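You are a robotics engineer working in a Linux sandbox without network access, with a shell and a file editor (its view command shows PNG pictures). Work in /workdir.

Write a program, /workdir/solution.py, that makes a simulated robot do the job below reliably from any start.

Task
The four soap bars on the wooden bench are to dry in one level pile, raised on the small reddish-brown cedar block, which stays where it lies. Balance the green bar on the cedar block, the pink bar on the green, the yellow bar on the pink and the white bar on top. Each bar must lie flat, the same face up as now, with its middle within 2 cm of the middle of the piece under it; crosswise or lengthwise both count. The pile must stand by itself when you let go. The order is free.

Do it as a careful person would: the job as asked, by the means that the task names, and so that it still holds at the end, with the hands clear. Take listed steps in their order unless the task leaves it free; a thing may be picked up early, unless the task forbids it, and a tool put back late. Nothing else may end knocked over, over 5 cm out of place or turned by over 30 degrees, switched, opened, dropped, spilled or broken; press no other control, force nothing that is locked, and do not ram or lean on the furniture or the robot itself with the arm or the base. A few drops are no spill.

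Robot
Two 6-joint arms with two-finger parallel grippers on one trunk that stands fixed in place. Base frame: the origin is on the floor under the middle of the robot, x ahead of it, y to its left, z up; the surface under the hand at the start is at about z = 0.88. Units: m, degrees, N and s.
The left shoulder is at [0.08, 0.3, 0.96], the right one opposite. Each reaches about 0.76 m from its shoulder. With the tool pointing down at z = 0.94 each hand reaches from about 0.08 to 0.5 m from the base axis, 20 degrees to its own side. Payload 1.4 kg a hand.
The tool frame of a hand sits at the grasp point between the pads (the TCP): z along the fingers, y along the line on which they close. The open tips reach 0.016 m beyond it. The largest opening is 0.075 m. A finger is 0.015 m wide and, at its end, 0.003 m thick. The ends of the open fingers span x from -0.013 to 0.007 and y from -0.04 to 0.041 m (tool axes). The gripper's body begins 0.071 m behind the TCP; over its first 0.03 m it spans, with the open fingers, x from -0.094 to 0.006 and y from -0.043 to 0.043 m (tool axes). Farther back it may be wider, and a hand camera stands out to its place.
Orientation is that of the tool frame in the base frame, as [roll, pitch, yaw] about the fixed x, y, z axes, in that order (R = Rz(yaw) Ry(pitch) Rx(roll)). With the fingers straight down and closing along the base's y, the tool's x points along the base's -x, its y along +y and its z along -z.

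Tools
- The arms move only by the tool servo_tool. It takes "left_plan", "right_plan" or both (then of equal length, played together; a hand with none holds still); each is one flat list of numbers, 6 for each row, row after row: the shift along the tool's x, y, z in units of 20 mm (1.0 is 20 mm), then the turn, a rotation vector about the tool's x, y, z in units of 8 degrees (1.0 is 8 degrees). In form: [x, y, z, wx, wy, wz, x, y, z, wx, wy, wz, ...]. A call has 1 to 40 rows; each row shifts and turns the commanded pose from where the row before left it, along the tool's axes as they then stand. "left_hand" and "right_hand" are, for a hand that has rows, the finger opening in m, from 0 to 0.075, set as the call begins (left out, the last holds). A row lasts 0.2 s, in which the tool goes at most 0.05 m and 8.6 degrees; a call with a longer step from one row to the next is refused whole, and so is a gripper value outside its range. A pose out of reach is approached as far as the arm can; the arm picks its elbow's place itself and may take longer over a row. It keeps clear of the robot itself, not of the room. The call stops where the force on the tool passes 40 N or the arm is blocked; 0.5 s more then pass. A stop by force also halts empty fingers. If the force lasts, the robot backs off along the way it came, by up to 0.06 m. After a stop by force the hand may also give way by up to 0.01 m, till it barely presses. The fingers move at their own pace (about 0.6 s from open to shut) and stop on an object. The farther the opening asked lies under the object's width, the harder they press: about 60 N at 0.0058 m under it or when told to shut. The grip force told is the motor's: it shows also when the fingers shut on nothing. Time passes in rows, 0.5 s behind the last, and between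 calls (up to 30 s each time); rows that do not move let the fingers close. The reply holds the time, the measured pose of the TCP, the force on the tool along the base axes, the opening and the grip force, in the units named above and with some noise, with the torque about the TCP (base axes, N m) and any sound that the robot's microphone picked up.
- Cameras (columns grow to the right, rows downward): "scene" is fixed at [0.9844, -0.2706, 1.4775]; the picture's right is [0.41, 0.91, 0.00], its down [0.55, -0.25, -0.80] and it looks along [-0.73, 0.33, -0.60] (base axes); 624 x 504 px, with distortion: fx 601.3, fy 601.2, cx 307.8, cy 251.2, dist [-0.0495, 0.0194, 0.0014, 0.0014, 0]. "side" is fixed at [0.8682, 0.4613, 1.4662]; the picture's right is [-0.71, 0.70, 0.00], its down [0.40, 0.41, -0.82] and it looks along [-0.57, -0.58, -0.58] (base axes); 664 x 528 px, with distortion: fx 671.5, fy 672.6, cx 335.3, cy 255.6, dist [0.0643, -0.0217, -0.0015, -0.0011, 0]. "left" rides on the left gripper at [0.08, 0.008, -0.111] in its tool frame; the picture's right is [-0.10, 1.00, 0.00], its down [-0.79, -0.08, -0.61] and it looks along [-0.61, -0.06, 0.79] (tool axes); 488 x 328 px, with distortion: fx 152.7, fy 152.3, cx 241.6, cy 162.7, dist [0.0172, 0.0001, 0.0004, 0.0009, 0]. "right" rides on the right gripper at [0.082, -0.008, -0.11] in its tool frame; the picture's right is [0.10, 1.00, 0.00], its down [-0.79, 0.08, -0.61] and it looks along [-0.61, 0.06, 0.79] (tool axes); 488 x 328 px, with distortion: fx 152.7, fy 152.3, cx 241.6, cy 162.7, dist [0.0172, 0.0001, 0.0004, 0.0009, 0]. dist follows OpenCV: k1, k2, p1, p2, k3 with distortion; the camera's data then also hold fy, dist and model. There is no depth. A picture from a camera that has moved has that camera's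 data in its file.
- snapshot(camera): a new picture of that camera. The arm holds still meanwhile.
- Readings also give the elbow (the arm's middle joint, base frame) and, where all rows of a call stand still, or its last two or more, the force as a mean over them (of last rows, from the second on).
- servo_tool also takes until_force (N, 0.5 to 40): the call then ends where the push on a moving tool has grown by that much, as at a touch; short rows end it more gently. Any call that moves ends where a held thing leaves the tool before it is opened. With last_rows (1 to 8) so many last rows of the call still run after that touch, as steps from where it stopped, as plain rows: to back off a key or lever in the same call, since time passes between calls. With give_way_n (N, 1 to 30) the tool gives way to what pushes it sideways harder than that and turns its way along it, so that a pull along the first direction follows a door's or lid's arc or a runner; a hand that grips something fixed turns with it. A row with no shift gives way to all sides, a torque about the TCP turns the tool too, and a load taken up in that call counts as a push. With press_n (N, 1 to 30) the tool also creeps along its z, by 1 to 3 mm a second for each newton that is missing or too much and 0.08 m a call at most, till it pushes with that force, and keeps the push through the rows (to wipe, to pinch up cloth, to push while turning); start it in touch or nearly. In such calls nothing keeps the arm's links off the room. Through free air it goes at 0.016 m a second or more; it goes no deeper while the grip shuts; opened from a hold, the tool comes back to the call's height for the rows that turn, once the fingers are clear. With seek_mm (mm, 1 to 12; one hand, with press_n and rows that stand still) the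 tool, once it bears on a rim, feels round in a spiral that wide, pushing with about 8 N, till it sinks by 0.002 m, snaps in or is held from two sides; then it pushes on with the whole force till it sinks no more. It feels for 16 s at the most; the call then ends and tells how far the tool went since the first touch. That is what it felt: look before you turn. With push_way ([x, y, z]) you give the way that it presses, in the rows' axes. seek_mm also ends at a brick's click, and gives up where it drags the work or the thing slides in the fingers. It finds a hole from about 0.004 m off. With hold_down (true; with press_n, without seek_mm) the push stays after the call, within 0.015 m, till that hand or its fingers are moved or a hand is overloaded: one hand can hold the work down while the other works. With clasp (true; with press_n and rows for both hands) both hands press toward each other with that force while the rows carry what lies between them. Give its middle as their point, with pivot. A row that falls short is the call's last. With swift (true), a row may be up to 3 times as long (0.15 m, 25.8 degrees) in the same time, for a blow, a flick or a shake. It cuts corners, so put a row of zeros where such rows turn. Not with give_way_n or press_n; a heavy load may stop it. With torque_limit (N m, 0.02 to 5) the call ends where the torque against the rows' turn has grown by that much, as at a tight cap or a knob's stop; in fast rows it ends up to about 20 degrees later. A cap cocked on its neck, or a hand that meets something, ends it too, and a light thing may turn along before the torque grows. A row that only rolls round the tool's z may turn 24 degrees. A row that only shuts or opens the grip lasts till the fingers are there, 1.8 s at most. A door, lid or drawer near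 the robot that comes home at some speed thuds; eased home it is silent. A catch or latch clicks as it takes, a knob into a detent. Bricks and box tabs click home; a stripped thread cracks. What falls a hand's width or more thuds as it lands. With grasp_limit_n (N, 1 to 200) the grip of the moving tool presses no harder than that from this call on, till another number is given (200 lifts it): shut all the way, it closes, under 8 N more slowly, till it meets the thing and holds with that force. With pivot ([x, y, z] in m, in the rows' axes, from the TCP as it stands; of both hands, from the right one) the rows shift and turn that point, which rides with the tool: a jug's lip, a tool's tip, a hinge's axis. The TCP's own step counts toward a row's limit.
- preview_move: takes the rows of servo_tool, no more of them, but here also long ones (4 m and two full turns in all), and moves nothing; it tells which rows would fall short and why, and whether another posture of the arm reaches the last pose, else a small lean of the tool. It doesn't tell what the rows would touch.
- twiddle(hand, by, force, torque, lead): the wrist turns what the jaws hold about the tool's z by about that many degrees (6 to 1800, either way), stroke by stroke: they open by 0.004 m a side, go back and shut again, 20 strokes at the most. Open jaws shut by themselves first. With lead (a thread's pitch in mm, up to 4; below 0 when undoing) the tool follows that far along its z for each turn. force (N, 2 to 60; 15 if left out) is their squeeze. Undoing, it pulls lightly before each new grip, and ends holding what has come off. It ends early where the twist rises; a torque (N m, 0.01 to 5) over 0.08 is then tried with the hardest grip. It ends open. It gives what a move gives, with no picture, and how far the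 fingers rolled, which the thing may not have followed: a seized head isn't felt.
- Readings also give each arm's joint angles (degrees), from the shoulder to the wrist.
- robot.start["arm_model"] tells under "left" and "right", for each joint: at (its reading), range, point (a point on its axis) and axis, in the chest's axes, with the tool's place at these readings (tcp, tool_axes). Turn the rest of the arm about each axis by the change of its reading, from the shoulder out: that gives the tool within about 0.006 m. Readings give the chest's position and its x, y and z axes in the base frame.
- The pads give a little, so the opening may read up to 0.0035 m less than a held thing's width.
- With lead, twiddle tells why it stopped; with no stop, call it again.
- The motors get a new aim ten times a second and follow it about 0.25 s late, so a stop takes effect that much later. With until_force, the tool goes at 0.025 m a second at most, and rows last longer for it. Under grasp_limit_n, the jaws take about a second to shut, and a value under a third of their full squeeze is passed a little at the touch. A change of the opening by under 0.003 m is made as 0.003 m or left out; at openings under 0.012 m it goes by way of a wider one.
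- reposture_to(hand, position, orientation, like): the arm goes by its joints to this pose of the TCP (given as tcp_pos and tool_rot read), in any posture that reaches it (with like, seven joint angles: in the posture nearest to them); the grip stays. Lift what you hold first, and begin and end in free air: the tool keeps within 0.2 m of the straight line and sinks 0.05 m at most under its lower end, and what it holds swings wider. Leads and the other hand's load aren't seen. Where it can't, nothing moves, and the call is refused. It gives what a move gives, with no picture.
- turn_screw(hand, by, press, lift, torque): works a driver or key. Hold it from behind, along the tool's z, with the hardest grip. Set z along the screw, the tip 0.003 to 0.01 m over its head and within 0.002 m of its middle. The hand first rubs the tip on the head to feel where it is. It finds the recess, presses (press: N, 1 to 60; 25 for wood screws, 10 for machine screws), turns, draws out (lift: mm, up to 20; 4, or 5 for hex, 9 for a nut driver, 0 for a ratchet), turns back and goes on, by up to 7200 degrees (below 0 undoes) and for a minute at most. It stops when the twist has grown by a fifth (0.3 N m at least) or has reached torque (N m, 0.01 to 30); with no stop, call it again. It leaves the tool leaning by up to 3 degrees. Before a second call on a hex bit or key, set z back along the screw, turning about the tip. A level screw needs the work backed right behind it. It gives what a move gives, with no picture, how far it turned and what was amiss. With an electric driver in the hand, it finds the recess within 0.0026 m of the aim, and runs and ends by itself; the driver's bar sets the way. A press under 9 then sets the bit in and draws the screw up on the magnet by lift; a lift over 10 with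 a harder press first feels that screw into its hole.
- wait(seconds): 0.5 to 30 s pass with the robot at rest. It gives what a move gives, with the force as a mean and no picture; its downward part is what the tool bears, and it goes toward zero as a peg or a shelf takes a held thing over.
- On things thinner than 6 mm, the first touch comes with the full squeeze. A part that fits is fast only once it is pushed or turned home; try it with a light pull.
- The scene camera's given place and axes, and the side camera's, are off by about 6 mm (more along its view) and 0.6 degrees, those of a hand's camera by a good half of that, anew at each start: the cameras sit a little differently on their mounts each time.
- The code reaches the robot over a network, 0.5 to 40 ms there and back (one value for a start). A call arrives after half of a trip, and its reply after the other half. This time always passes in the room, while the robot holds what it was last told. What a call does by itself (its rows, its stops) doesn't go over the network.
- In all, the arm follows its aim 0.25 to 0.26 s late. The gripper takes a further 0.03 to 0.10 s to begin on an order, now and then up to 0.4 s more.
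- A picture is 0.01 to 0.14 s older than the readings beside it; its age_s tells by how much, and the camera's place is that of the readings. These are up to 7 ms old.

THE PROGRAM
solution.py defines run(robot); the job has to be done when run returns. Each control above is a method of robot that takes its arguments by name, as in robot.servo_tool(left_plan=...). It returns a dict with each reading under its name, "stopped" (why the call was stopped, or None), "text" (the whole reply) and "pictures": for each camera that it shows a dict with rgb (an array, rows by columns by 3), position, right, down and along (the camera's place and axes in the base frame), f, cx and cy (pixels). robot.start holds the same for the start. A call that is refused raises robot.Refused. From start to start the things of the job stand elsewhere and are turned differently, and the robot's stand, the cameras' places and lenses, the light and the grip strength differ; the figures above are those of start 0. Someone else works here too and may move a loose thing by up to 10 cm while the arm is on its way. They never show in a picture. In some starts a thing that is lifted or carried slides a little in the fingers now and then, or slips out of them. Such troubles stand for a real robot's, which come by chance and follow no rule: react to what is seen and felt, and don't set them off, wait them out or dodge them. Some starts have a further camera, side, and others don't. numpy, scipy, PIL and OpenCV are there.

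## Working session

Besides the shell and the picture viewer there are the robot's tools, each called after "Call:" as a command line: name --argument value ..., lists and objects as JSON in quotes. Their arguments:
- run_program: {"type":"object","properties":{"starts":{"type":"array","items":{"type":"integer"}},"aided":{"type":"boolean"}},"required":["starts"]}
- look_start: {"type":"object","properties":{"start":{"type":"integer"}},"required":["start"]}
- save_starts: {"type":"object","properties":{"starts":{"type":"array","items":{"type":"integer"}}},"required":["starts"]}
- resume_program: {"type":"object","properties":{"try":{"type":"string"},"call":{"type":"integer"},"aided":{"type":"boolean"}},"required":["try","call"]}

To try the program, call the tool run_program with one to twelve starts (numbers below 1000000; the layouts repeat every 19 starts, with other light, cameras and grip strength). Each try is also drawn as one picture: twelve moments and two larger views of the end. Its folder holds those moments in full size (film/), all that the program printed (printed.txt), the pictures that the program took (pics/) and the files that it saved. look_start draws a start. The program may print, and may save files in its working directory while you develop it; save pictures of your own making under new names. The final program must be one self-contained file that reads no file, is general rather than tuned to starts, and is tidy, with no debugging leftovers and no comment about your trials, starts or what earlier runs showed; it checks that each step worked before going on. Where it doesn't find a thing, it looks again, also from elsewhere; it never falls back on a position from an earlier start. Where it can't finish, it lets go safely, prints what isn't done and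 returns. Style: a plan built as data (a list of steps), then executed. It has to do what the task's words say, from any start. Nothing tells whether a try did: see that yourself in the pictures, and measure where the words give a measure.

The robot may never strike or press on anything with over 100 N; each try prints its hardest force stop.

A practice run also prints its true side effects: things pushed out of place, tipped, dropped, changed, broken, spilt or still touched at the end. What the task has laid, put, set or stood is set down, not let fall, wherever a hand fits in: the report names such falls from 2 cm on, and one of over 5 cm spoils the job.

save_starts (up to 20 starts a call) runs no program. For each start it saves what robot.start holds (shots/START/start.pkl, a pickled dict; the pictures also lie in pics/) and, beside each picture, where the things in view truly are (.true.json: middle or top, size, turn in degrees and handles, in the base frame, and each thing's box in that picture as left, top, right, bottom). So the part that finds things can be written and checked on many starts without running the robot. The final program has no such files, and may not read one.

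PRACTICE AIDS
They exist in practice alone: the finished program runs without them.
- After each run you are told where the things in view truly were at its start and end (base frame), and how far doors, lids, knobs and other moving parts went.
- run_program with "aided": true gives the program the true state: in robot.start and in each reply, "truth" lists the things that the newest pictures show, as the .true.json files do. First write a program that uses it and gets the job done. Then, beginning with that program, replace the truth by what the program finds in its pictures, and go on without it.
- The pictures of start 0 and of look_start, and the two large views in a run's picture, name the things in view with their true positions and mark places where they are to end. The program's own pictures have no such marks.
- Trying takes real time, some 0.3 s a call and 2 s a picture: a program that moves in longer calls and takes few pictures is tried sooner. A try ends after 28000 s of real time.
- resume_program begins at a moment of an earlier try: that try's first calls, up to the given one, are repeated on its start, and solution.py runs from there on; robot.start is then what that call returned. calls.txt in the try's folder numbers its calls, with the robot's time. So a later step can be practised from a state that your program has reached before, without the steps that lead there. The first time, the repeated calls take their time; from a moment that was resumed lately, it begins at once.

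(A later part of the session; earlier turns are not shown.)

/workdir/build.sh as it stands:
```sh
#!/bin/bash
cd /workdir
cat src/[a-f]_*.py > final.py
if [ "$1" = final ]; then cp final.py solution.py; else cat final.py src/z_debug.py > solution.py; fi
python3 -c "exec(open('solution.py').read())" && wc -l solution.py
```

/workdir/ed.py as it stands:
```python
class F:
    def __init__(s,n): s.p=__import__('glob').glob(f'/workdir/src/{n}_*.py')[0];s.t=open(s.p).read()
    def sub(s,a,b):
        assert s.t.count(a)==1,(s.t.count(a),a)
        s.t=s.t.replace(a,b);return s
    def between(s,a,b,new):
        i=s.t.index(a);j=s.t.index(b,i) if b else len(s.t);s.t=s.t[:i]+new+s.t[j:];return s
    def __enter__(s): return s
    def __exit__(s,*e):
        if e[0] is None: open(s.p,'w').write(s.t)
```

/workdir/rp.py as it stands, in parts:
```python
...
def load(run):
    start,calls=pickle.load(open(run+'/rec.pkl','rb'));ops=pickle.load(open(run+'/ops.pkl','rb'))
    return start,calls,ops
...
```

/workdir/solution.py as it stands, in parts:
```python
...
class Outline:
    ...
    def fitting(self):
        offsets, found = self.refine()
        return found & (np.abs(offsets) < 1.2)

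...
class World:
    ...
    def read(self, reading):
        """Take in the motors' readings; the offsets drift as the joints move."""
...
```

View /workdir/runs/038_start5039/film.png

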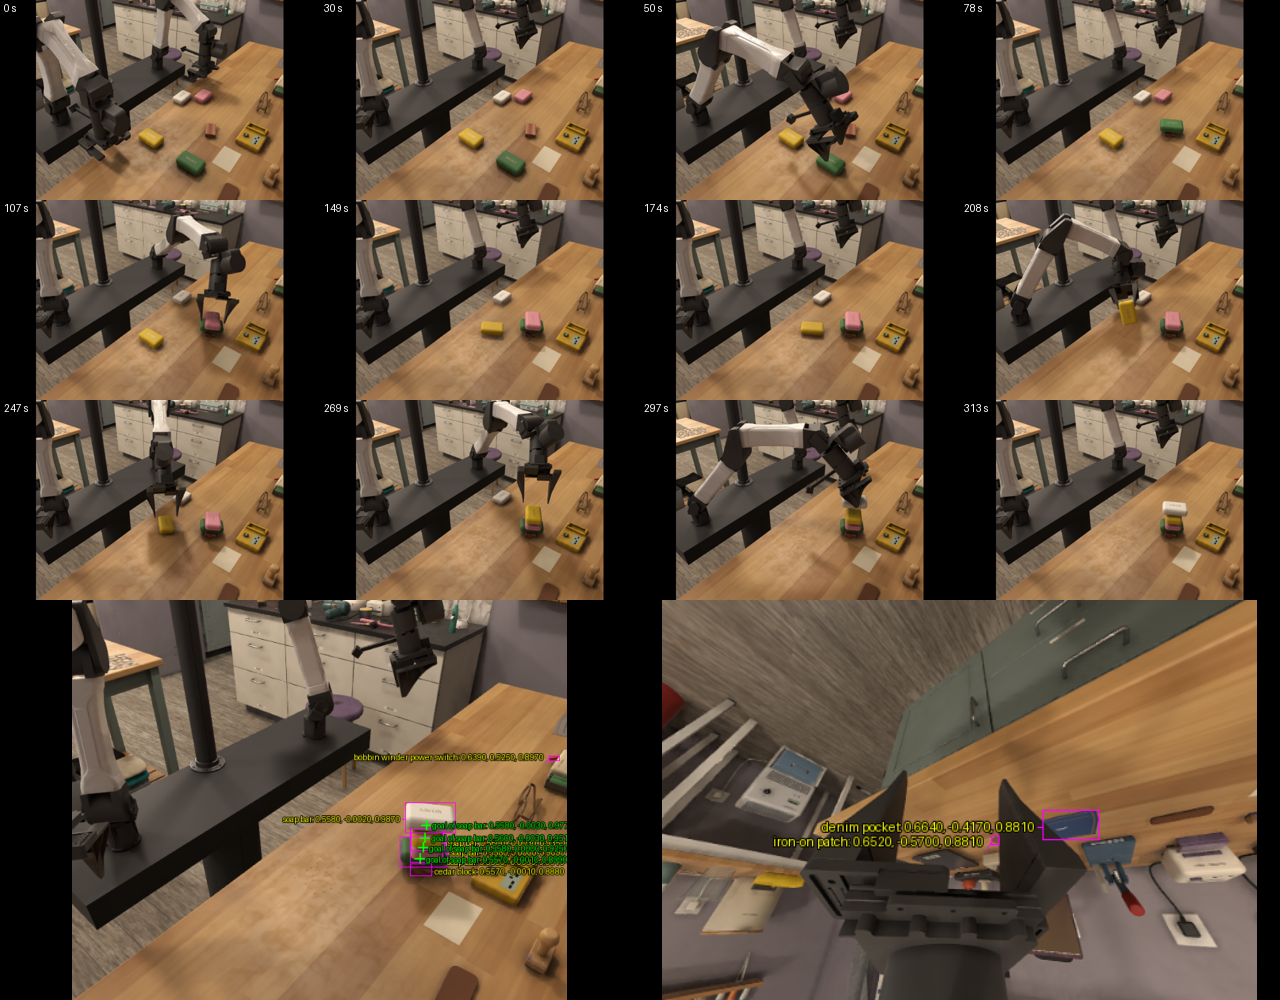

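```bash
cd /workdir; grep "see v" runs/038_start5039/log.txt | awk '{print $2,$3,$(NF-1)}' | sed -n '40,75p' | tr '\n' ';'; echo; python - <<'E'
import cv2,glob,numpy as np
d='runs/038_start5039/'
F=sorted(glob.glob(d+'pics/*_right.png')+glob.glob(d+'pics/*_left.png'))
V=sorted(glob.glob(d+'v*_right.jpg')+glob.glob(d+'v*_left.jpg'))
pick=[v for v in V if int(v.split('/v')[1][:3]) in (32,33,44,45,46,66,67,68)][:8]
I=[cv2.putText(cv2.imread(v)[60:420,260:720].copy(),v.split('/')[-1],(4,18),0,.6,(255,255,0)) for v in pick]
while len(I)%4: I.append(I[0]*0)
cv2.imwrite('m.png',np.vstack([np.hstack(I[i:i+4]) for i in range(0,len(I),4)]))
E
sed -i 's/^FAKE, NOSIDE = .*/FAKE, NOSIDE = "", 0/' src/z_debug.py; ./build.sh final; awk 'length>120' solution.py | wc -l; python - <<'E'
import re,ast
t=open('/workdir/solution.py').read()
names={n.name for n in ast.walk(ast.parse(t)) if isinstance(n,(ast.FunctionDef,ast.ClassDef))}|set(re.findall(r'\b[A-Z][A-Z_]{2,}\b',t))|set(re.findall(r'self\.(\w+)',t))
print('unused:',[n for n in names if len(re.findall(r'\b'+n+r'\b',t))<2])
E
diff <(cat src_v6/[a-f]_*.py) solution.py | grep '^>' | cut -c3-
```

```text
v040 right y+;v041 scene y?;v042 scene y?;v043 scene y?;v044 left y?;v045 right y-;v046 scene y-;v047 right y-;v048 scene y-;v049 scene y-;v050 scene y-;v051 left y-;v052 right y-;v053 scene y-;v054 right y-;v055 right y-;v056 right y-;v057 right y-;v058 right y-;v059 scene y-;v060 right y-;v061 right y-;v062 right y-;v063 scene y?;v064 scene y+;v065 scene y+;v066 left y+;v067 scene y+;v068 left y+;v069 scene y+;v070 left y+;v071 left y+;v072 left y+;v073 left y+;v074 left y+;v075 scene y+;
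1643 solution.py
0
unused: ['INTER_LINEAR', 'MORPH_OPEN', 'BORDER_REPLICATE', 'run']
PLAIN_COLOURED = ("white", BLOCK)  # flat things such as paper and leather have these colours too
        self.light, self.tones = light, np.dstack([magenta, 0.7 * warm, 0.25 * light])
        self.patches = {**self.likeness, "white": self.likeness["white"] * (0.5 + 0.5 * soft(light - 0.2, 0.08))}
        self.foot = self.open & (self.normals[:, 2] < -0.25)
        total = np.cumsum(self.view.sample(self.view.patches[self.name], pixels), 1)
    def fitting(self):
        return found & (np.abs(offsets) < 1.2)

    def sample(self, image, pixels_out):
        """An image's values along a line that runs that many pixels outside the outline."""
        points = self.points + pixels_out * self.normals * self.scale[:, None]
        return self.view.sample(image, self.view.project(points)[0][None])[0]
        contrast = norm(self.sample(self.view.tones, -1.3) - self.sample(self.view.tones, 1.3), axis=1)
        within = self.sample(self.view.likeness[self.name], -1.3)
        return (np.minimum(1, contrast / 0.09) * (0.5 + 0.5 * within))[self.open].sum() / max(1, self.open.sum())
def colour_spots(view, name, floor, count=4):
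    """Places where a patch of about the size of a piece that lies at that level has its colour."""
    height = floor + HALF[name][2] * (1.7 if name == "white" else 1)
    likeness, _ = top_view(view, view.patches[name], height, view.robot)
def on_face(view, image, name, pose, others):
    """An image's values on a piece's top face; none if the face is hidden."""
    return view.sample(image, pixels[None])[0][shown & (shown.sum() >= 8)]
    """How well a pose explains the picture: the edges fit, the colour fills it and ends there, and it looks solid."""
    if outline.open.mean() < 0.45:
    fitting, foot = outline.fitting(), outline.foot
    colour, light = (on_face(view, image, name, pose, others) for image in (view.likeness[name], view.light))
    filling, solid, excused = min(1, colour.mean() / 0.7) if len(colour) else 1, 1, 0
    if name in PLAIN_COLOURED and len(light) and foot.sum() >= 6:
        shade = np.median(light) - outline.sample(view.light, -0.005 / outline.scale[:, None])[foot]
        solid = 0.55 + 0.45 * min(1, np.median(np.abs(shade)) / 0.15)
        if name == "white":  # in the shade it takes on the colour of the bench
            excused = 0.7 * ((shade > 0.3) & ~fitting[foot]).sum()
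    spill = outline.sample(view.likeness[name], 4)[outline.open].mean() * (0.4 if name in PLAIN_COLOURED else 0.9)
    sight = (0.8 + 0.2 * outline.open.mean()) * (0.6 + 0.4 * view.project(outline.points)[1].mean())
    return fitting.sum() / (outline.open.sum() - excused) * filling * solid * (1 - spill) * sight
        floor = top_of(other, place)
        spots = [spot for spot in colour_spots(view, name, floor) if norm(spot - place[:2, 3]) < 0.06]
        if on_face(view, view.likeness[name], name, lying(name, *place[:2, 3], 0, floor), {}).sum() > 7:
            spots.append(place[:2, 3])
        yield from (best_turn(lying(name, x, y, 0, floor)) for x, y in spots)
    for x, y in colour_spots(view, name, BENCH):
        self.merits = {}  # for each piece and camera, the best fit to a picture where the piece is now
        self.merits[name] = dict.fromkeys(HANDS, 1.0)
    def credit(self, name):
        """The mean merit of a piece in the two cameras that it fits best."""
        return np.mean(sorted(self.merits.get(name, {}).values())[-2:] or [0])

        """Whether a piece, or one that it bears, has that credit.  One camera alone cannot make it sure."""
        return (self.credit(name) >= level and (level < SURE or len(self.merits[name]) > 1)
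                or any(self.trusted(other, level) for other in self.load_on(name)))
            self.merits[name] = {}
        return SURE if self.load_on(name) else max(FAIR, self.credit(name) + 0.1, (present or 0) + 0.2)
                self.places[name] = trial.places[name] = pose
                self.merits[name], self.faces[name] = {view.camera: needed - 0.1}, {}
            self.merits[name][view.camera] = max(self.merits[name].get(view.camera, 0), score)
        margin = 0.016 if len(self.world.places) == len(PIECES) else 0.042  # a lost bar may lie on top of a piece
                floor[near] = np.maximum(floor[near], corners(name, pose)[:, 2].max() + margin)
    def survey(self, level=FAIR):
            if self.unsure(SURE if count < 2 else level):
        elif self.step is None and not self.unsure(FAIR):
    def undone(self):
        """The bars that are not seen to lie on the pile as the task asks."""
        standing = [name for name in piled(self.world.resting(), 0.02) if self.world.trusted(name, SEEN)]
        return [bar for bar in BARS if bar not in standing or bar in self.world.upside_down()]

    def find_plan(self):
        """The steps that remain.  If there are none though bars are loose, these are looked at anew from all sides."""
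        self.free_hands()
        plan = make_plan(self.world, self.failed) if self.survey() else []
        if plan or not self.undone():
            return plan
        for bar in self.undone():
            self.world.doubt(bar)
        for hand in HANDS:
            self.look_from(hand, LOOKOUTS[0])
        self.free_hands()
        return make_plan(self.world, self.failed) if self.survey(SURE) else []

                plan = self.find_plan()
    undone = worker.undone()
```

View /workdir/m.png

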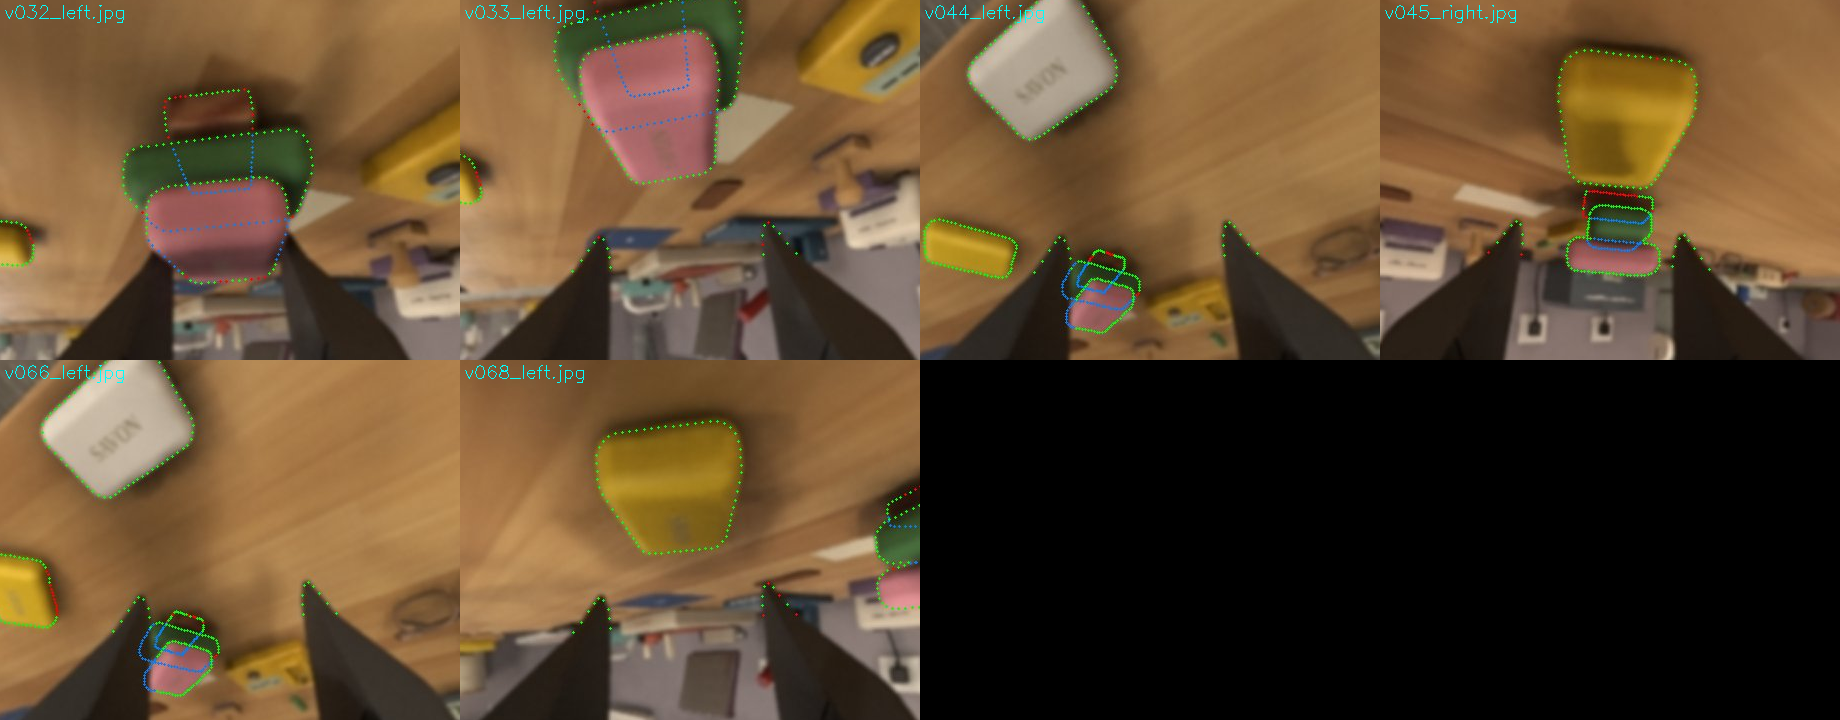

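```bash
cd /workdir; cat > /tmp/e5.py <<'E'
from ed import F
with F('b') as b:
    b.sub('''    filling, solid, excused = min(1, colour.mean() / 0.7) if len(colour) else 1, 1, 0
''','''    filling = min(1, colour.mean() / 0.7) if len(colour) else 1
    solid, excused = 1, 0
''')
    b.sub('''    def fitting(self):
''','''    def fitting(self):
        """Which points of the outline lie on the real edge."""
''')
E
PYTHONPATH=. python /tmp/e5.py && ./build.sh final; rm -rf src_v7; cp -r src src_v7; grep -nE "open\(|pickle|imwrite|FAKE|truth" solution.py; md5sum solution.py
```

```text
1645 solution.py
5583035a5c6c5e7ac8cb8881de832b9b  solution.py
```

Call:
run_program --starts '[600001,600002,600003,600004,600005,600006,600007,600008,600009,600010]'

```text
start 600001: the program ran to its end; ended at 174 s after 128 calls; force stops 0; side effects: none; picture: runs/039_start600001/film.png
truly, at the start (base frame, m): soap bar middle [0.563, -0.094, 0.893], turned -180.0 degrees; cedar block middle [0.461, -0.017, 0.888], turned 22.0 degrees; soap bar middle [0.464, 0.245, 0.893], turned 90.0 degrees; soap bar middle [0.406, -0.228, 0.893], turned -180.0 degrees; soap bar middle [0.542, 0.021, 0.893], turned 90.0 degrees; folded glasses middle [0.657, 0.28, 0.901], turned -80.0 degrees; denim pocket middle [0.664, -0.417, 0.881], its own corners [[0.737, -0.496, 0.881], [0.741, -0.349, 0.881], [0.594, -0.341, 0.883], [0.59, -0.488, 0.881]], 100% lying open; bobbin winder power switch middle [0.639, 0.525, 0.897], turned to -0.0 degrees (shut 0.0, open 50.0); laundry card middle [0.657, -0.075, 0.88], turned -90.0 degrees; leather tab middle [0.717, -0.2, 0.882], turned -85.0 degrees; bobbin winder middle [0.687, 0.471, 0.922], turned -90.0 degrees;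 thread spool middle [0.699, 0.455, 0.942], turned 90.0 degrees; iron-on patch middle [0.652, -0.57, 0.881], turned -82.0 degrees; bobbin winder spindle middle [0.692, 0.52, 0.924], turned to -0.0 degrees (shut 0.0, open 360.0); battery tester test button middle [0.669, 0.04, 0.903], slid to -0.0 (shut 0.0, open 0.003); battery tester middle [0.687, 0.06, 0.896], turned -90.0 degrees
truly, at the end (base frame, m): soap bar middle [0.462, -0.015, 0.909], turned -157.0 degrees; cedar block middle [0.461, -0.017, 0.888], turned 22.0 degrees; soap bar middle [0.462, -0.017, 0.935], turned 112.0 degrees; soap bar middle [0.462, -0.017, 0.961], turned -158.0 degrees; soap bar middle [0.462, -0.019, 0.987], turned 112.0 degrees; denim pocket middle [0.664, -0.417, 0.881], its own corners [[0.737, -0.496, 0.881], [0.741, -0.349, 0.881], [0.594, -0.341, 0.883], [0.59, -0.488, 0.881]], 100% lying open; iron-on patch middle [0.652, -0.57, 0.881], turned -82.0 degrees; folded glasses middle [0.657, 0.28, 0.901], turned -80.0 degrees
truly, parts that move: bobbin winder power switch turns from 0 (shut) to 50 (open) degrees: -0 at the start, -0 to -0 on the way, -0 at the end; bobbin winder spindle turns from 0 (shut) to 360 (open) degrees: -0 at the start, -0 to -0 on the way, -0 at the end; battery tester test button slides from 0 (shut) to 3 (open) mm: -0 at the start, -0 to -0 on the way, -0 at the end; eyelet press lever turns from 0 (shut) to 28 (open) degrees: -0 at the start, -0 to -0 on the way, -0 at the end; label printer print button slides from 0 (shut) to 3 (open) mm: -0 at the start, -0 to -0 on the way, -0 at the end
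The four bars stand on the block.

start 600002: the program ran to its end; ended at 284 s after 226 calls; force stops 0; side effects: none; picture: runs/039_start600002/film.png
truly, at the start (base frame, m): soap bar middle [0.528, -0.224, 0.893], turned -180.0 degrees; cedar block middle [0.584, 0.098, 0.888], turned 3.0 degrees; soap bar middle [0.511, 0.084, 0.893], turned 90.0 degrees; soap bar middle [0.55, -0.069, 0.893], turned -180.0 degrees; soap bar middle [0.391, 0.17, 0.893], turned 90.0 degrees; folded glasses middle [0.657, 0.28, 0.901], turned -80.0 degrees; denim pocket middle [0.664, -0.417, 0.881], its own corners [[0.737, -0.496, 0.881], [0.741, -0.349, 0.881], [0.594, -0.341, 0.883], [0.59, -0.488, 0.881]], 100% lying open; rechargeable battery middle [0.687, 0.404, 0.901], turned -90.0 degrees; rechargeable battery middle [0.687, 0.42, 0.901], turned -90.0 degrees; bobbin winder power switch middle [0.639, 0.525, 0.897], turned to -0.0 degrees (shut 0.0, open 50.0); laundry card middle [0.657, -0.075, 0.88], turned -90.0 degrees; leather tab middle [0.717, -0.2, 0.882], turned -85.0 degrees; bobbin winder middle [0.687, 0.471, 0.922], turned -90.0 degrees; thread spool middle [0.699, 0.455, 0.942], turned 90.0 degrees; iron-on patch middle [0.652, -0.57, 0.881], turned -82.0 degrees; battery drawer middle [0.715, -0.245, 0.723], slid to 0.0 (shut 0.0, open 0.52)
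truly, at the end (base frame, m): soap bar middle [0.586, 0.099, 0.909], turned -177.0 degrees; cedar block middle [0.584, 0.098, 0.888], turned 3.0 degrees; soap bar middle [0.585, 0.099, 0.935], turned -177.0 degrees; soap bar middle [0.585, 0.099, 0.961], turned -177.0 degrees; soap bar middle [0.586, 0.098, 0.987], turned -177.0 degrees; bobbin winder power switch middle [0.639, 0.525, 0.897], turned to -0.0 degrees (shut 0.0, open 50.0)
truly, parts that move: bobbin winder power switch turns from 0 (shut) to 50 (open) degrees: -0 at the start, -0 to -0 on the way, -0 at the end; battery drawer slides from 0 (shut) to 520 (open) mm: 0 at the start, 0 to 0 on the way, 0 at the end; battery tester test button slides from 0 (shut) to 3 (open) mm: -0 at the start, -0 to -0 on the way, -0 at the end; button drawer slides from 0 (shut) to 520 (open) mm: 0 at the start, 0 to 0 on the way, 0 at the end; bobbin winder spindle turns from 0 (shut) to 360 (open) degrees: -0 at the start, -0 to -0 on the way, -0 at the end; eyelet press lever turns from 0 (shut) to 28 (open) degrees: -0 at the start, -0 to -0 on the way, -0 at the end; label printer print button slides from 0 (shut) to 3 (open) mm: -0 at the start, -0 to -0 on the way, -0 at the end
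Setback: the green bar cannot be set down as it is held.
The four bars stand on the block.

start 600003: the program ran to its end; ended at 220 s after 173 calls; force stops 0; side effects: none; picture: runs/039_start600003/film.png
truly, at the start (base frame, m): soap bar middle [0.531, -0.251, 0.893], turned -180.0 degrees; cedar block middle [0.491, -0.081, 0.888], turned -180.0 degrees; soap bar middle [0.558, 0.075, 0.893], turned 90.0 degrees; soap bar middle [0.475, -0.161, 0.893], turned -180.0 degrees; soap bar middle [0.395, 0.024, 0.893], turned 90.0 degrees; folded glasses middle [0.657, 0.23, 0.901], turned -80.0 degrees; bobbin winder power switch middle [0.639, 0.475, 0.897], turned to -0.0 degrees (shut 0.0, open 50.0); rechargeable battery middle [0.687, 0.354, 0.901], turned -90.0 degrees; rechargeable battery middle [0.687, 0.37, 0.901], turned -90.0 degrees; laundry card middle [0.657, -0.125, 0.88], turned -90.0 degrees; denim pocket middle [0.664, -0.467, 0.881], its own corners [[0.737, -0.546, 0.881], [0.741, -0.399, 0.881], [0.594, -0.391, 0.883], [0.59, -0.538, 0.881]], 100% lying open; bobbin winder middle [0.687, 0.421, 0.922], turned -90.0 degrees; thread spool middle [0.699, 0.405, 0.942], turned 90.0 degrees; leather tab middle [0.717, -0.25, 0.882], turned -85.0 degrees; bobbin winder spindle middle [0.692, 0.47, 0.924], turned to -0.0 degrees (shut 0.0, open 360.0); spare bobbin middle [0.657, 0.55, 0.886], turned 90.0 degrees
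truly, at the end (base frame, m): soap bar middle [0.492, -0.08, 0.909], turned -180.0 degrees; cedar block middle [0.491, -0.081, 0.888], turned -180.0 degrees; soap bar middle [0.492, -0.082, 0.935], turned 180.0 degrees; soap bar middle [0.492, -0.081, 0.961], turned -180.0 degrees; soap bar middle [0.492, -0.081, 0.987], turned 0.0 degrees; bobbin winder power switch middle [0.639, 0.475, 0.897], turned to -0.0 degrees (shut 0.0, open 50.0); denim pocket middle [0.664, -0.467, 0.881], its own corners [[0.737, -0.546, 0.881], [0.741, -0.399, 0.881], [0.594, -0.391, 0.883], [0.59, -0.538, 0.881]], 100% lying open
truly, parts that move: bobbin winder power switch turns from 0 (shut) to 50 (open) degrees: -0 at the start, -0 to -0 on the way, -0 at the end; bobbin winder spindle turns from 0 (shut) to 360 (open) degrees: -0 at the start, -0 to -0 on the way, -0 at the end; battery tester test button slides from 0 (shut) to 3 (open) mm: -0 at the start, -0 to -0 on the way, -0 at the end; eyelet press lever turns from 0 (shut) to 28 (open) degrees: -0 at the start, -0 to -0 on the way, -0 at the end
Setback: the green bar has slipped out.
The four bars stand on the block.

start 600004: the program ran to its end; ended at 291 s after 205 calls; force stops 0; side effects: none; picture: runs/039_start600004/film.png
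truly, at the start (base frame, m): soap bar middle [0.56, -0.172, 0.893], turned -180.0 degrees; cedar block middle [0.501, 0.052, 0.888], turned 178.0 degrees; soap bar middle [0.557, 0.192, 0.893], turned 90.0 degrees; soap bar middle [0.534, -0.074, 0.893], turned -180.0 degrees; soap bar middle [0.44, 0.198, 0.893], turned 90.0 degrees; folded glasses middle [0.657, 0.28, 0.901], turned -80.0 degrees; denim pocket middle [0.664, -0.417, 0.881], its own corners [[0.737, -0.496, 0.881], [0.741, -0.349, 0.881], [0.594, -0.341, 0.883], [0.59, -0.488, 0.881]], 100% lying open; rechargeable battery middle [0.687, 0.404, 0.901], turned -90.0 degrees; bobbin winder power switch middle [0.639, 0.525, 0.897], turned to -0.0 degrees (shut 0.0, open 50.0); laundry card middle [0.657, -0.075, 0.88], turned -90.0 degrees; leather tab middle [0.717, -0.2, 0.882], turned -85.0 degrees; bobbin winder middle [0.687, 0.471, 0.922], turned -90.0 degrees; thread spool middle [0.699, 0.455, 0.942], turned 90.0 degrees; iron-on patch middle [0.652, -0.57, 0.881], turned -82.0 degrees; battery drawer middle [0.715, -0.245, 0.723], slid to 0.0 (shut 0.0, open 0.52); button drawer middle [0.715, 0.245, 0.723], slid to 0.0 (shut 0.0, open 0.52)
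truly, at the end (base frame, m): soap bar middle [0.501, 0.052, 0.909], turned 178.0 degrees; cedar block middle [0.501, 0.052, 0.888], turned 178.0 degrees; soap bar middle [0.502, 0.052, 0.935], turned 178.0 degrees; soap bar middle [0.503, 0.053, 0.961], turned 178.0 degrees; soap bar middle [0.502, 0.053, 0.987], turned 178.0 degrees; denim pocket middle [0.664, -0.417, 0.881], its own corners [[0.737, -0.496, 0.881], [0.741, -0.349, 0.881], [0.594, -0.341, 0.883], [0.59, -0.488, 0.881]], 100% lying open
truly, parts that move: bobbin winder power switch turns from 0 (shut) to 50 (open) degrees: -0 at the start, -0 to -0 on the way, -0 at the end; battery drawer slides from 0 (shut) to 520 (open) mm: 0 at the start, 0 to 0 on the way, 0 at the end; button drawer slides from 0 (shut) to 520 (open) mm: 0 at the start, 0 to 0 on the way, 0 at the end; battery tester test button slides from 0 (shut) to 3 (open) mm: -0 at the start, -0 to -0 on the way, -0 at the end; eyelet press lever turns from 0 (shut) to 28 (open) degrees: -0 at the start, -0 to -0 on the way, -0 at the end; bobbin winder spindle turns from 0 (shut) to 360 (open) degrees: -0 at the start, -0 to -0 on the way, -0 at the end
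Setback: the yellow bar has slipped out.
Setback: the white bar has slipped out.
The four bars stand on the block.

start 600005: the program ran to its end; ended at 169 s after 133 calls; force stops 0; side effects: none; picture: runs/039_start600005/film.png
truly, at the start (base frame, m): soap bar middle [0.582, -0.171, 0.893], turned -180.0 degrees; cedar block middle [0.557, -0.001, 0.888], turned -61.0 degrees; soap bar middle [0.431, 0.165, 0.893], turned 90.0 degrees; soap bar middle [0.422, -0.169, 0.893], turned -180.0 degrees; soap bar middle [0.366, 0.099, 0.893], turned 90.0 degrees; folded glasses middle [0.657, 0.28, 0.901], turned -80.0 degrees; denim pocket middle [0.664, -0.417, 0.881], its own corners [[0.737, -0.496, 0.881], [0.741, -0.349, 0.881], [0.594, -0.341, 0.883], [0.59, -0.488, 0.881]], 100% lying open; rechargeable battery middle [0.687, 0.404, 0.901], turned -90.0 degrees; rechargeable battery middle [0.687, 0.42, 0.901], turned -90.0 degrees; bobbin winder power switch middle [0.639, 0.525, 0.897], turned to -0.0 degrees (shut 0.0, open 50.0); laundry card middle [0.657, -0.075, 0.88], turned -90.0 degrees; leather tab middle [0.717, -0.2, 0.882], turned -85.0 degrees; bobbin winder middle [0.687, 0.471, 0.922], turned -90.0 degrees; thread spool middle [0.699, 0.455, 0.942], turned 90.0 degrees; iron-on patch middle [0.652, -0.57, 0.881], turned -82.0 degrees; bobbin winder spindle middle [0.692, 0.52, 0.924], turned to -0.0 degrees (shut 0.0, open 360.0)
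truly, at the end (base frame, m): soap bar middle [0.559, 0.001, 0.909], turned -151.0 degrees; cedar block middle [0.557, -0.001, 0.888], turned -61.0 degrees; soap bar middle [0.559, 0.0, 0.935], turned 118.0 degrees; soap bar middle [0.557, 0.0, 0.961], turned -151.0 degrees; soap bar middle [0.559, 0.0, 0.987], turned 29.0 degrees; bobbin winder power switch middle [0.639, 0.525, 0.897], turned to -0.0 degrees (shut 0.0, open 50.0); denim pocket middle [0.664, -0.417, 0.881], its own corners [[0.737, -0.496, 0.881], [0.741, -0.349, 0.881], [0.594, -0.341, 0.883], [0.59, -0.488, 0.881]], 100% lying open; iron-on patch middle [0.652, -0.57, 0.881], turned -82.0 degrees
truly, parts that move: bobbin winder power switch turns from 0 (shut) to 50 (open) degrees: -0 at the start, -0 to -0 on the way, -0 at the end; bobbin winder spindle turns from 0 (shut) to 360 (open) degrees: -0 at the start, -0 to -0 on the way, -0 at the end; battery tester test button slides from 0 (shut) to 3 (open) mm: -0 at the start, -0 to -0 on the way, -0 at the end; eyelet press lever turns from 0 (shut) to 28 (open) degrees: -0 at the start, -0 to -0 on the way, -0 at the end; ultrasonic cleaner start button slides from 0 (shut) to 3 (open) mm: -0 at the start, -0 to -0 on the way, -0 at the end
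The four bars stand on the block.

start 600006: the program ran to its end; ended at 182 s after 128 calls; force stops 0; side effects: none; picture: runs/039_start600006/film.png
truly, at the start (base frame, m): soap bar middle [0.42, -0.145, 0.893], turned -180.0 degrees; cedar block middle [0.527, -0.023, 0.888], turned -62.0 degrees; soap bar middle [0.481, 0.3, 0.893], turned 90.0 degrees; soap bar middle [0.466, 0.065, 0.893], turned -180.0 degrees; soap bar middle [0.495, 0.193, 0.893], turned 90.0 degrees; folded glasses middle [0.657, 0.33, 0.901], turned -80.0 degrees; denim pocket middle [0.664, -0.367, 0.881], its own corners [[0.737, -0.446, 0.881], [0.741, -0.299, 0.881], [0.594, -0.291, 0.883], [0.59, -0.438, 0.881]], 100% lying open; iron-on patch middle [0.652, -0.52, 0.881], turned -82.0 degrees; rechargeable battery middle [0.687, 0.454, 0.901], turned -90.0 degrees; rechargeable battery middle [0.687, 0.47, 0.901], turned -90.0 degrees; battery tester test button middle [0.669, 0.09, 0.903], slid to -0.0 (shut 0.0, open 0.003); battery tester middle [0.687, 0.11, 0.896], turned -90.0 degrees; bobbin winder power switch middle [0.639, 0.575, 0.897], turned to -0.0 degrees (shut 0.0, open 50.0); leather tab middle [0.717, -0.15, 0.882], turned -85.0 degrees; laundry card middle [0.657, -0.025, 0.88], turned -90.0 degrees; thread spool middle [0.699, 0.505, 0.942], turned 90.0 degrees
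truly, at the end (base frame, m): soap bar middle [0.526, -0.024, 0.909], turned -150.0 degrees; cedar block middle [0.527, -0.023, 0.888], turned -62.0 degrees; soap bar middle [0.525, -0.023, 0.935], turned -61.0 degrees; soap bar middle [0.528, -0.022, 0.961], turned -153.0 degrees; soap bar middle [0.528, -0.023, 0.987], turned 118.0 degrees; iron-on patch middle [0.652, -0.52, 0.881], turned -82.0 degrees; bobbin winder power switch middle [0.639, 0.575, 0.897], turned to -0.0 degrees (shut 0.0, open 50.0); folded glasses middle [0.657, 0.33, 0.901], turned -80.0 degrees; denim pocket middle [0.664, -0.367, 0.881], its own corners [[0.737, -0.446, 0.881], [0.741, -0.299, 0.881], [0.594, -0.291, 0.883], [0.59, -0.438, 0.881]], 100% lying open
truly, parts that move: battery tester test button slides from 0 (shut) to 3 (open) mm: -0 at the start, -0 to -0 on the way, -0 at the end; bobbin winder power switch turns from 0 (shut) to 50 (open) degrees: -0 at the start, -0 to -0 on the way, -0 at the end; bobbin winder spindle turns from 0 (shut) to 360 (open) degrees: -0 at the start, -0 to -0 on the way, -0 at the end
The four bars stand on the block.

start 600007: the program ran to its end; ended at 169 s after 134 calls; force stops 0; side effects: none; picture: runs/039_start600007/film.png
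truly, at the start (base frame, m): soap bar middle [0.53, -0.237, 0.893], turned -180.0 degrees; cedar block middle [0.506, -0.085, 0.888], turned -174.0 degrees; soap bar middle [0.562, 0.11, 0.893], turned 90.0 degrees; soap bar middle [0.402, -0.096, 0.893], turned -180.0 degrees; soap bar middle [0.467, 0.157, 0.893], turned 90.0 degrees; folded glasses middle [0.657, 0.28, 0.901], turned -80.0 degrees; denim pocket middle [0.664, -0.417, 0.881], its own corners [[0.737, -0.496, 0.881], [0.741, -0.349, 0.881], [0.594, -0.341, 0.883], [0.59, -0.488, 0.881]], 100% lying open; rechargeable battery middle [0.687, 0.404, 0.901], turned -90.0 degrees; rechargeable battery middle [0.687, 0.42, 0.901], turned -90.0 degrees; bobbin winder power switch middle [0.639, 0.525, 0.897], turned to -0.0 degrees (shut 0.0, open 50.0); laundry card middle [0.657, -0.075, 0.88], turned -90.0 degrees; leather tab middle [0.717, -0.2, 0.882], turned -85.0 degrees; bobbin winder middle [0.687, 0.471, 0.922], turned -90.0 degrees; thread spool middle [0.699, 0.455, 0.942], turned 90.0 degrees; iron-on patch middle [0.652, -0.57, 0.881], turned -82.0 degrees; battery tester test button middle [0.669, 0.04, 0.903], slid to -0.0 (shut 0.0, open 0.003)
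truly, at the end (base frame, m): soap bar middle [0.505, -0.084, 0.909], turned -174.0 degrees; cedar block middle [0.506, -0.085, 0.888], turned -174.0 degrees; soap bar middle [0.507, -0.084, 0.935], turned 96.0 degrees; soap bar middle [0.505, -0.084, 0.961], turned -174.0 degrees; soap bar middle [0.507, -0.085, 0.987], turned 5.0 degrees; bobbin winder power switch middle [0.639, 0.525, 0.897], turned to -0.0 degrees (shut 0.0, open 50.0); denim pocket middle [0.664, -0.417, 0.881], its own corners [[0.737, -0.496, 0.881], [0.741, -0.349, 0.881], [0.594, -0.341, 0.883], [0.59, -0.488, 0.881]], 100% lying open; iron-on patch middle [0.652, -0.57, 0.881], turned -82.0 degrees; folded glasses middle [0.657, 0.28, 0.901], turned -80.0 degrees
truly, parts that move: bobbin winder power switch turns from 0 (shut) to 50 (open) degrees: -0 at the start, -0 to -0 on the way, -0 at the end; battery tester test button slides from 0 (shut) to 3 (open) mm: -0 at the start, -0 to -0 on the way, -0 at the end; eyelet press lever turns from 0 (shut) to 28 (open) degrees: -0 at the start, -0 to -0 on the way, -0 at the end
The four bars stand on the block.

start 600008: the program ran to its end; ended at 209 s after 157 calls; force stops 0; side effects: none; picture: runs/039_start600008/film.png
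truly, at the start (base frame, m): soap bar middle [0.626, -0.142, 0.893], turned -180.0 degrees; cedar block middle [0.446, -0.057, 0.888], turned -156.0 degrees; soap bar middle [0.496, 0.248, 0.893], turned 90.0 degrees; soap bar middle [0.46, -0.235, 0.893], turned -180.0 degrees; soap bar middle [0.591, 0.098, 0.893], turned 90.0 degrees; folded glasses middle [0.707, 0.28, 0.901], turned -80.0 degrees; denim pocket middle [0.714, -0.417, 0.881], its own corners [[0.787, -0.496, 0.881], [0.791, -0.349, 0.881], [0.644, -0.341, 0.883], [0.64, -0.488, 0.881]], 100% lying open; rechargeable battery middle [0.737, 0.404, 0.901], turned -90.0 degrees; bobbin winder power switch middle [0.689, 0.525, 0.897], turned to -0.0 degrees (shut 0.0, open 50.0)
truly, at the end (base frame, m): soap bar middle [0.448, -0.057, 0.909], turned -154.0 degrees; cedar block middle [0.446, -0.057, 0.888], turned -156.0 degrees; soap bar middle [0.448, -0.058, 0.935], turned 115.0 degrees; soap bar middle [0.448, -0.057, 0.961], turned -155.0 degrees; soap bar middle [0.447, -0.059, 0.987], turned 115.0 degrees
truly, parts that move: bobbin winder power switch turns from 0 (shut) to 50 (open) degrees: -0 at the start, -0 to -0 on the way, -0 at the end; battery tester test button slides from 0 (shut) to 3 (open) mm: -0 at the start, -0 to -0 on the way, -0 at the end; eyelet press lever turns from 0 (shut) to 28 (open) degrees: -0 at the start, -0 to -0 on the way, -0 at the end; label printer print button slides from 0 (shut) to 3 (open) mm: -0 at the start, -0 to -0 on the way, -0 at the end; bobbin winder spindle turns from 0 (shut) to 360 (open) degrees: -0 at the start, -0 to -0 on the way, -0 at the end
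The four bars stand on the block.

start 600009: the program ran to its end; ended at 307 s after 220 calls; force stops 0; side effects: none; picture: runs/039_start600009/film.png
truly, at the start (base frame, m): soap bar middle [0.583, -0.192, 0.893], turned -180.0 degrees; cedar block middle [0.522, 0.071, 0.888], turned -80.0 degrees; soap bar middle [0.62, 0.141, 0.893], turned 90.0 degrees; soap bar middle [0.452, -0.236, 0.893], turned -180.0 degrees; soap bar middle [0.474, -0.087, 0.893], turned 90.0 degrees; folded glasses middle [0.707, 0.23, 0.901], turned -80.0 degrees; bobbin winder power switch middle [0.689, 0.475, 0.897], turned to -0.0 degrees (shut 0.0, open 50.0); laundry card middle [0.707, -0.125, 0.88], turned -90.0 degrees; denim pocket middle [0.714, -0.467, 0.881], its own corners [[0.787, -0.546, 0.881], [0.791, -0.399, 0.881], [0.644, -0.391, 0.883], [0.64, -0.538, 0.881]], 100% lying open
truly, at the end (base frame, m): soap bar middle [0.523, 0.071, 0.909], turned -170.0 degrees; cedar block middle [0.522, 0.071, 0.888], turned -80.0 degrees; soap bar middle [0.522, 0.071, 0.935], turned -171.0 degrees; soap bar middle [0.523, 0.073, 0.961], turned -169.0 degrees; soap bar middle [0.522, 0.071, 0.987], turned 11.0 degrees
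truly, parts that move: bobbin winder power switch turns from 0 (shut) to 50 (open) degrees: -0 at the start, -0 to -0 on the way, -0 at the end; battery tester test button slides from 0 (shut) to 3 (open) mm: -0 at the start, -0 to -0 on the way, -0 at the end; ultrasonic cleaner start button slides from 0 (shut) to 3 (open) mm: -0 at the start, -0 to -0 on the way, -0 at the end; bobbin winder spindle turns from 0 (shut) to 360 (open) degrees: -0 at the start, -0 to -0 on the way, -0 at the end; eyelet press lever turns from 0 (shut) to 28 (open) degrees: -0 at the start, -0 to -0 on the way, -0 at the end; battery drawer slides from 0 (shut) to 520 (open) mm: 0 at the start, 0 to 0 on the way, 0 at the end
Setback: the green bar has slipped out.
Setback: the green bar has slipped out.
Setback: the pink bar has slipped out.
The four bars stand on the block.

start 600010: the program ran to its end; ended at 216 s after 180 calls; force stops 0; side effects: none; picture: runs/039_start600010/film.png
truly, at the start (base frame, m): soap bar middle [0.556, -0.054, 0.893], turned -180.0 degrees; cedar block middle [0.553, 0.024, 0.888], turned -101.0 degrees; soap bar middle [0.542, 0.236, 0.893], turned 90.0 degrees; soap bar middle [0.355, -0.128, 0.893], turned -180.0 degrees; soap bar middle [0.396, 0.06, 0.893], turned 90.0 degrees; folded glasses middle [0.657, 0.28, 0.901], turned -80.0 degrees; denim pocket middle [0.664, -0.417, 0.881], its own corners [[0.737, -0.496, 0.881], [0.741, -0.349, 0.881], [0.594, -0.341, 0.883], [0.59, -0.488, 0.881]], 100% lying open; rechargeable battery middle [0.687, 0.404, 0.901], turned -90.0 degrees; bobbin winder power switch middle [0.639, 0.525, 0.897], turned to -0.0 degrees (shut 0.0, open 50.0); laundry card middle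 [0.657, -0.075, 0.88], turned -90.0 degrees; leather tab middle [0.717, -0.2, 0.882], turned -85.0 degrees; bobbin winder middle [0.687, 0.471, 0.922], turned -90.0 degrees; thread spool middle [0.699, 0.455, 0.942], turned 90.0 degrees; iron-on patch middle [0.652, -0.57, 0.881], turned -82.0 degrees; battery drawer middle [0.715, -0.245, 0.723], slid to 0.0 (shut 0.0, open 0.52); bobbin winder spindle middle [0.692, 0.52, 0.924], turned to -0.0 degrees (shut 0.0, open 360.0)
truly, at the end (base frame, m): soap bar middle [0.553, 0.025, 0.909], turned 169.0 degrees; cedar block middle [0.553, 0.024, 0.888], turned -101.0 degrees; soap bar middle [0.553, 0.023, 0.935], turned 169.0 degrees; soap bar middle [0.554, 0.022, 0.961], turned 169.0 degrees; soap bar middle [0.554, 0.024, 0.987], turned 168.0 degrees; denim pocket middle [0.664, -0.417, 0.881], its own corners [[0.737, -0.496, 0.881], [0.741, -0.349, 0.881], [0.594, -0.341, 0.883], [0.59, -0.488, 0.881]], 100% lying open; iron-on patch middle [0.652, -0.57, 0.881], turned -82.0 degrees
truly, parts that move: bobbin winder power switch turns from 0 (shut) to 50 (open) degrees: -0 at the start, -0 to -0 on the way, -0 at the end; battery drawer slides from 0 (shut) to 520 (open) mm: 0 at the start, 0 to 0 on the way, 0 at the end; bobbin winder spindle turns from 0 (shut) to 360 (open) degrees: -0 at the start, -0 to -0 on the way, -0 at the end; battery tester test button slides from 0 (shut) to 3 (open) mm: -0 at the start, -0 to -0 on the way, -0 at the end; button drawer slides from 0 (shut) to 520 (open) mm: 0 at the start, 0 to 0 on the way, 0 at the end; sewing machine power switch turns from 0 (shut) to 50 (open) degrees: -0 at the start, -0 to -0 on the way, -0 at the end; ultrasonic cleaner start button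 slides from 0 (shut) to 3 (open) mm: -0 at the start, -0 to -0 on the way, -0 at the end; label printer print button slides from 0 (shut) to 3 (open) mm: -0 at the start, -0 to -0 on the way, -0 at the end
Setback: the pink bar has slipped out.
The four bars stand on the block.
```

```bash
cd /workdir && md5sum solution.py && wc -l solution.py && cat endm.py && ls runs | tail -15
```

```text
5583035a5c6c5e7ac8cb8881de832b9b  solution.py
1645 solution.py
import glob,json,cv2,numpy as np,re,sys
B={100:(.527,-.023),101:(.506,-.085),102:(.446,-.057),103:(.522,.071),104:(.553,.024),105:(.547,-.041),106:(.589,.019),107:(.568,-.007),108:(.454,.042),109:(.554,-.03),110:(.586,.095),111:(.602,.029),112:(.473,.137),113:(.471,.035),114:(.461,-.017),115:(.584,.098),116:(.491,-.081),117:(.501,.052),118:(.557,-.001)}
T=[]
for s,(x,y) in B.items():
    d=glob.glob(f'runs/02[45]_start{s}')[0]
    f=sorted(glob.glob(d+'/pics/*_side.png') or glob.glob(d+'/pics/*_scene.png'))[-1]
    j=json.load(open(f[:-3]+'json'));im=cv2.imread(f)
    p=np.array([x,y,.945])-j['position'];z=p@j['along'];u=j['cx']+j['f']*(p@j['right'])/z;v=j['cy']+j['f']*(p@j['down'])/z
    c=cv2.resize(cv2.getRectSubPix(im,(130,150),(u,v)),None,fx=1.9,fy=1.9,interpolation=cv2.INTER_CUBIC)
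    cv2.putText(c,'%d %s'%(s,f.split('_')[-1][:-4]),(3,14),0,.5,(255,255,0));T.append(c)
T.append(T[0]*0);T.append(T[0]*0)
cv2.imwrite('m.png',np.vstack([np.hstack(T[i:i+7]) for i in range(0,21,7)]))
038_start5039
038_start5064
038_start5077
038_start5085
038_start5091
039_start600001
039_start600002
039_start600003
039_start600004
039_start600005
039_start600006
039_start600007
039_start600008
039_start600009
039_start600010
```

```bash
cd /workdir && ls runs/039_start600001 runs/039_start600001/film && cat > endm2.py <<'E'
import glob,json,cv2,numpy as np,sys
B={600001:(.461,-.017),600002:(.584,.098),600003:(.491,-.081),600004:(.501,.052),600005:(.557,-.001),600006:(.527,-.023),600007:(.506,-.085),600008:(.446,-.057),600009:(.522,.071),600010:(.553,.024)}
T=[]
for s,(x,y) in B.items():
    d=glob.glob(f'runs/039_start{s}')[0]
    f=sorted(glob.glob(d+'/pics/*_side.png') or glob.glob(d+'/pics/*_scene.png'))[-1]
    j=json.load(open(f[:-3]+'json'));im=cv2.imread(f)
    p=np.array([x,y,.945])-j['position'];z=p@j['along'];u=j['cx']+j['f']*(p@j['right'])/z;v=j['cy']+j['f']*(p@j['down'])/z
    c=cv2.resize(cv2.getRectSubPix(im,(130,150),(u,v)),None,fx=2.4,fy=2.4,interpolation=cv2.INTER_CUBIC)
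    cv2.putText(c,'%d %s'%(s,f.split('_')[-1][:-4]),(3,14),0,.5,(255,255,0));T.append(c)
cv2.imwrite('m.png',np.vstack([np.hstack(T[i:i+5]) for i in range(0,10,5)]))
E
python3 endm2.py
```

```text
runs/039_start600001:
calls.txt
film
film.png
pics
printed.txt
solution.py

runs/039_start600001/film:
00_0s.png
01_15s.png
02_30s.png
03_49s.png
04_59s.png
05_74s.png
06_89s.png
07_104s.png
08_121s.png
09_142s.png
10_159s.png
11_174s.png
```

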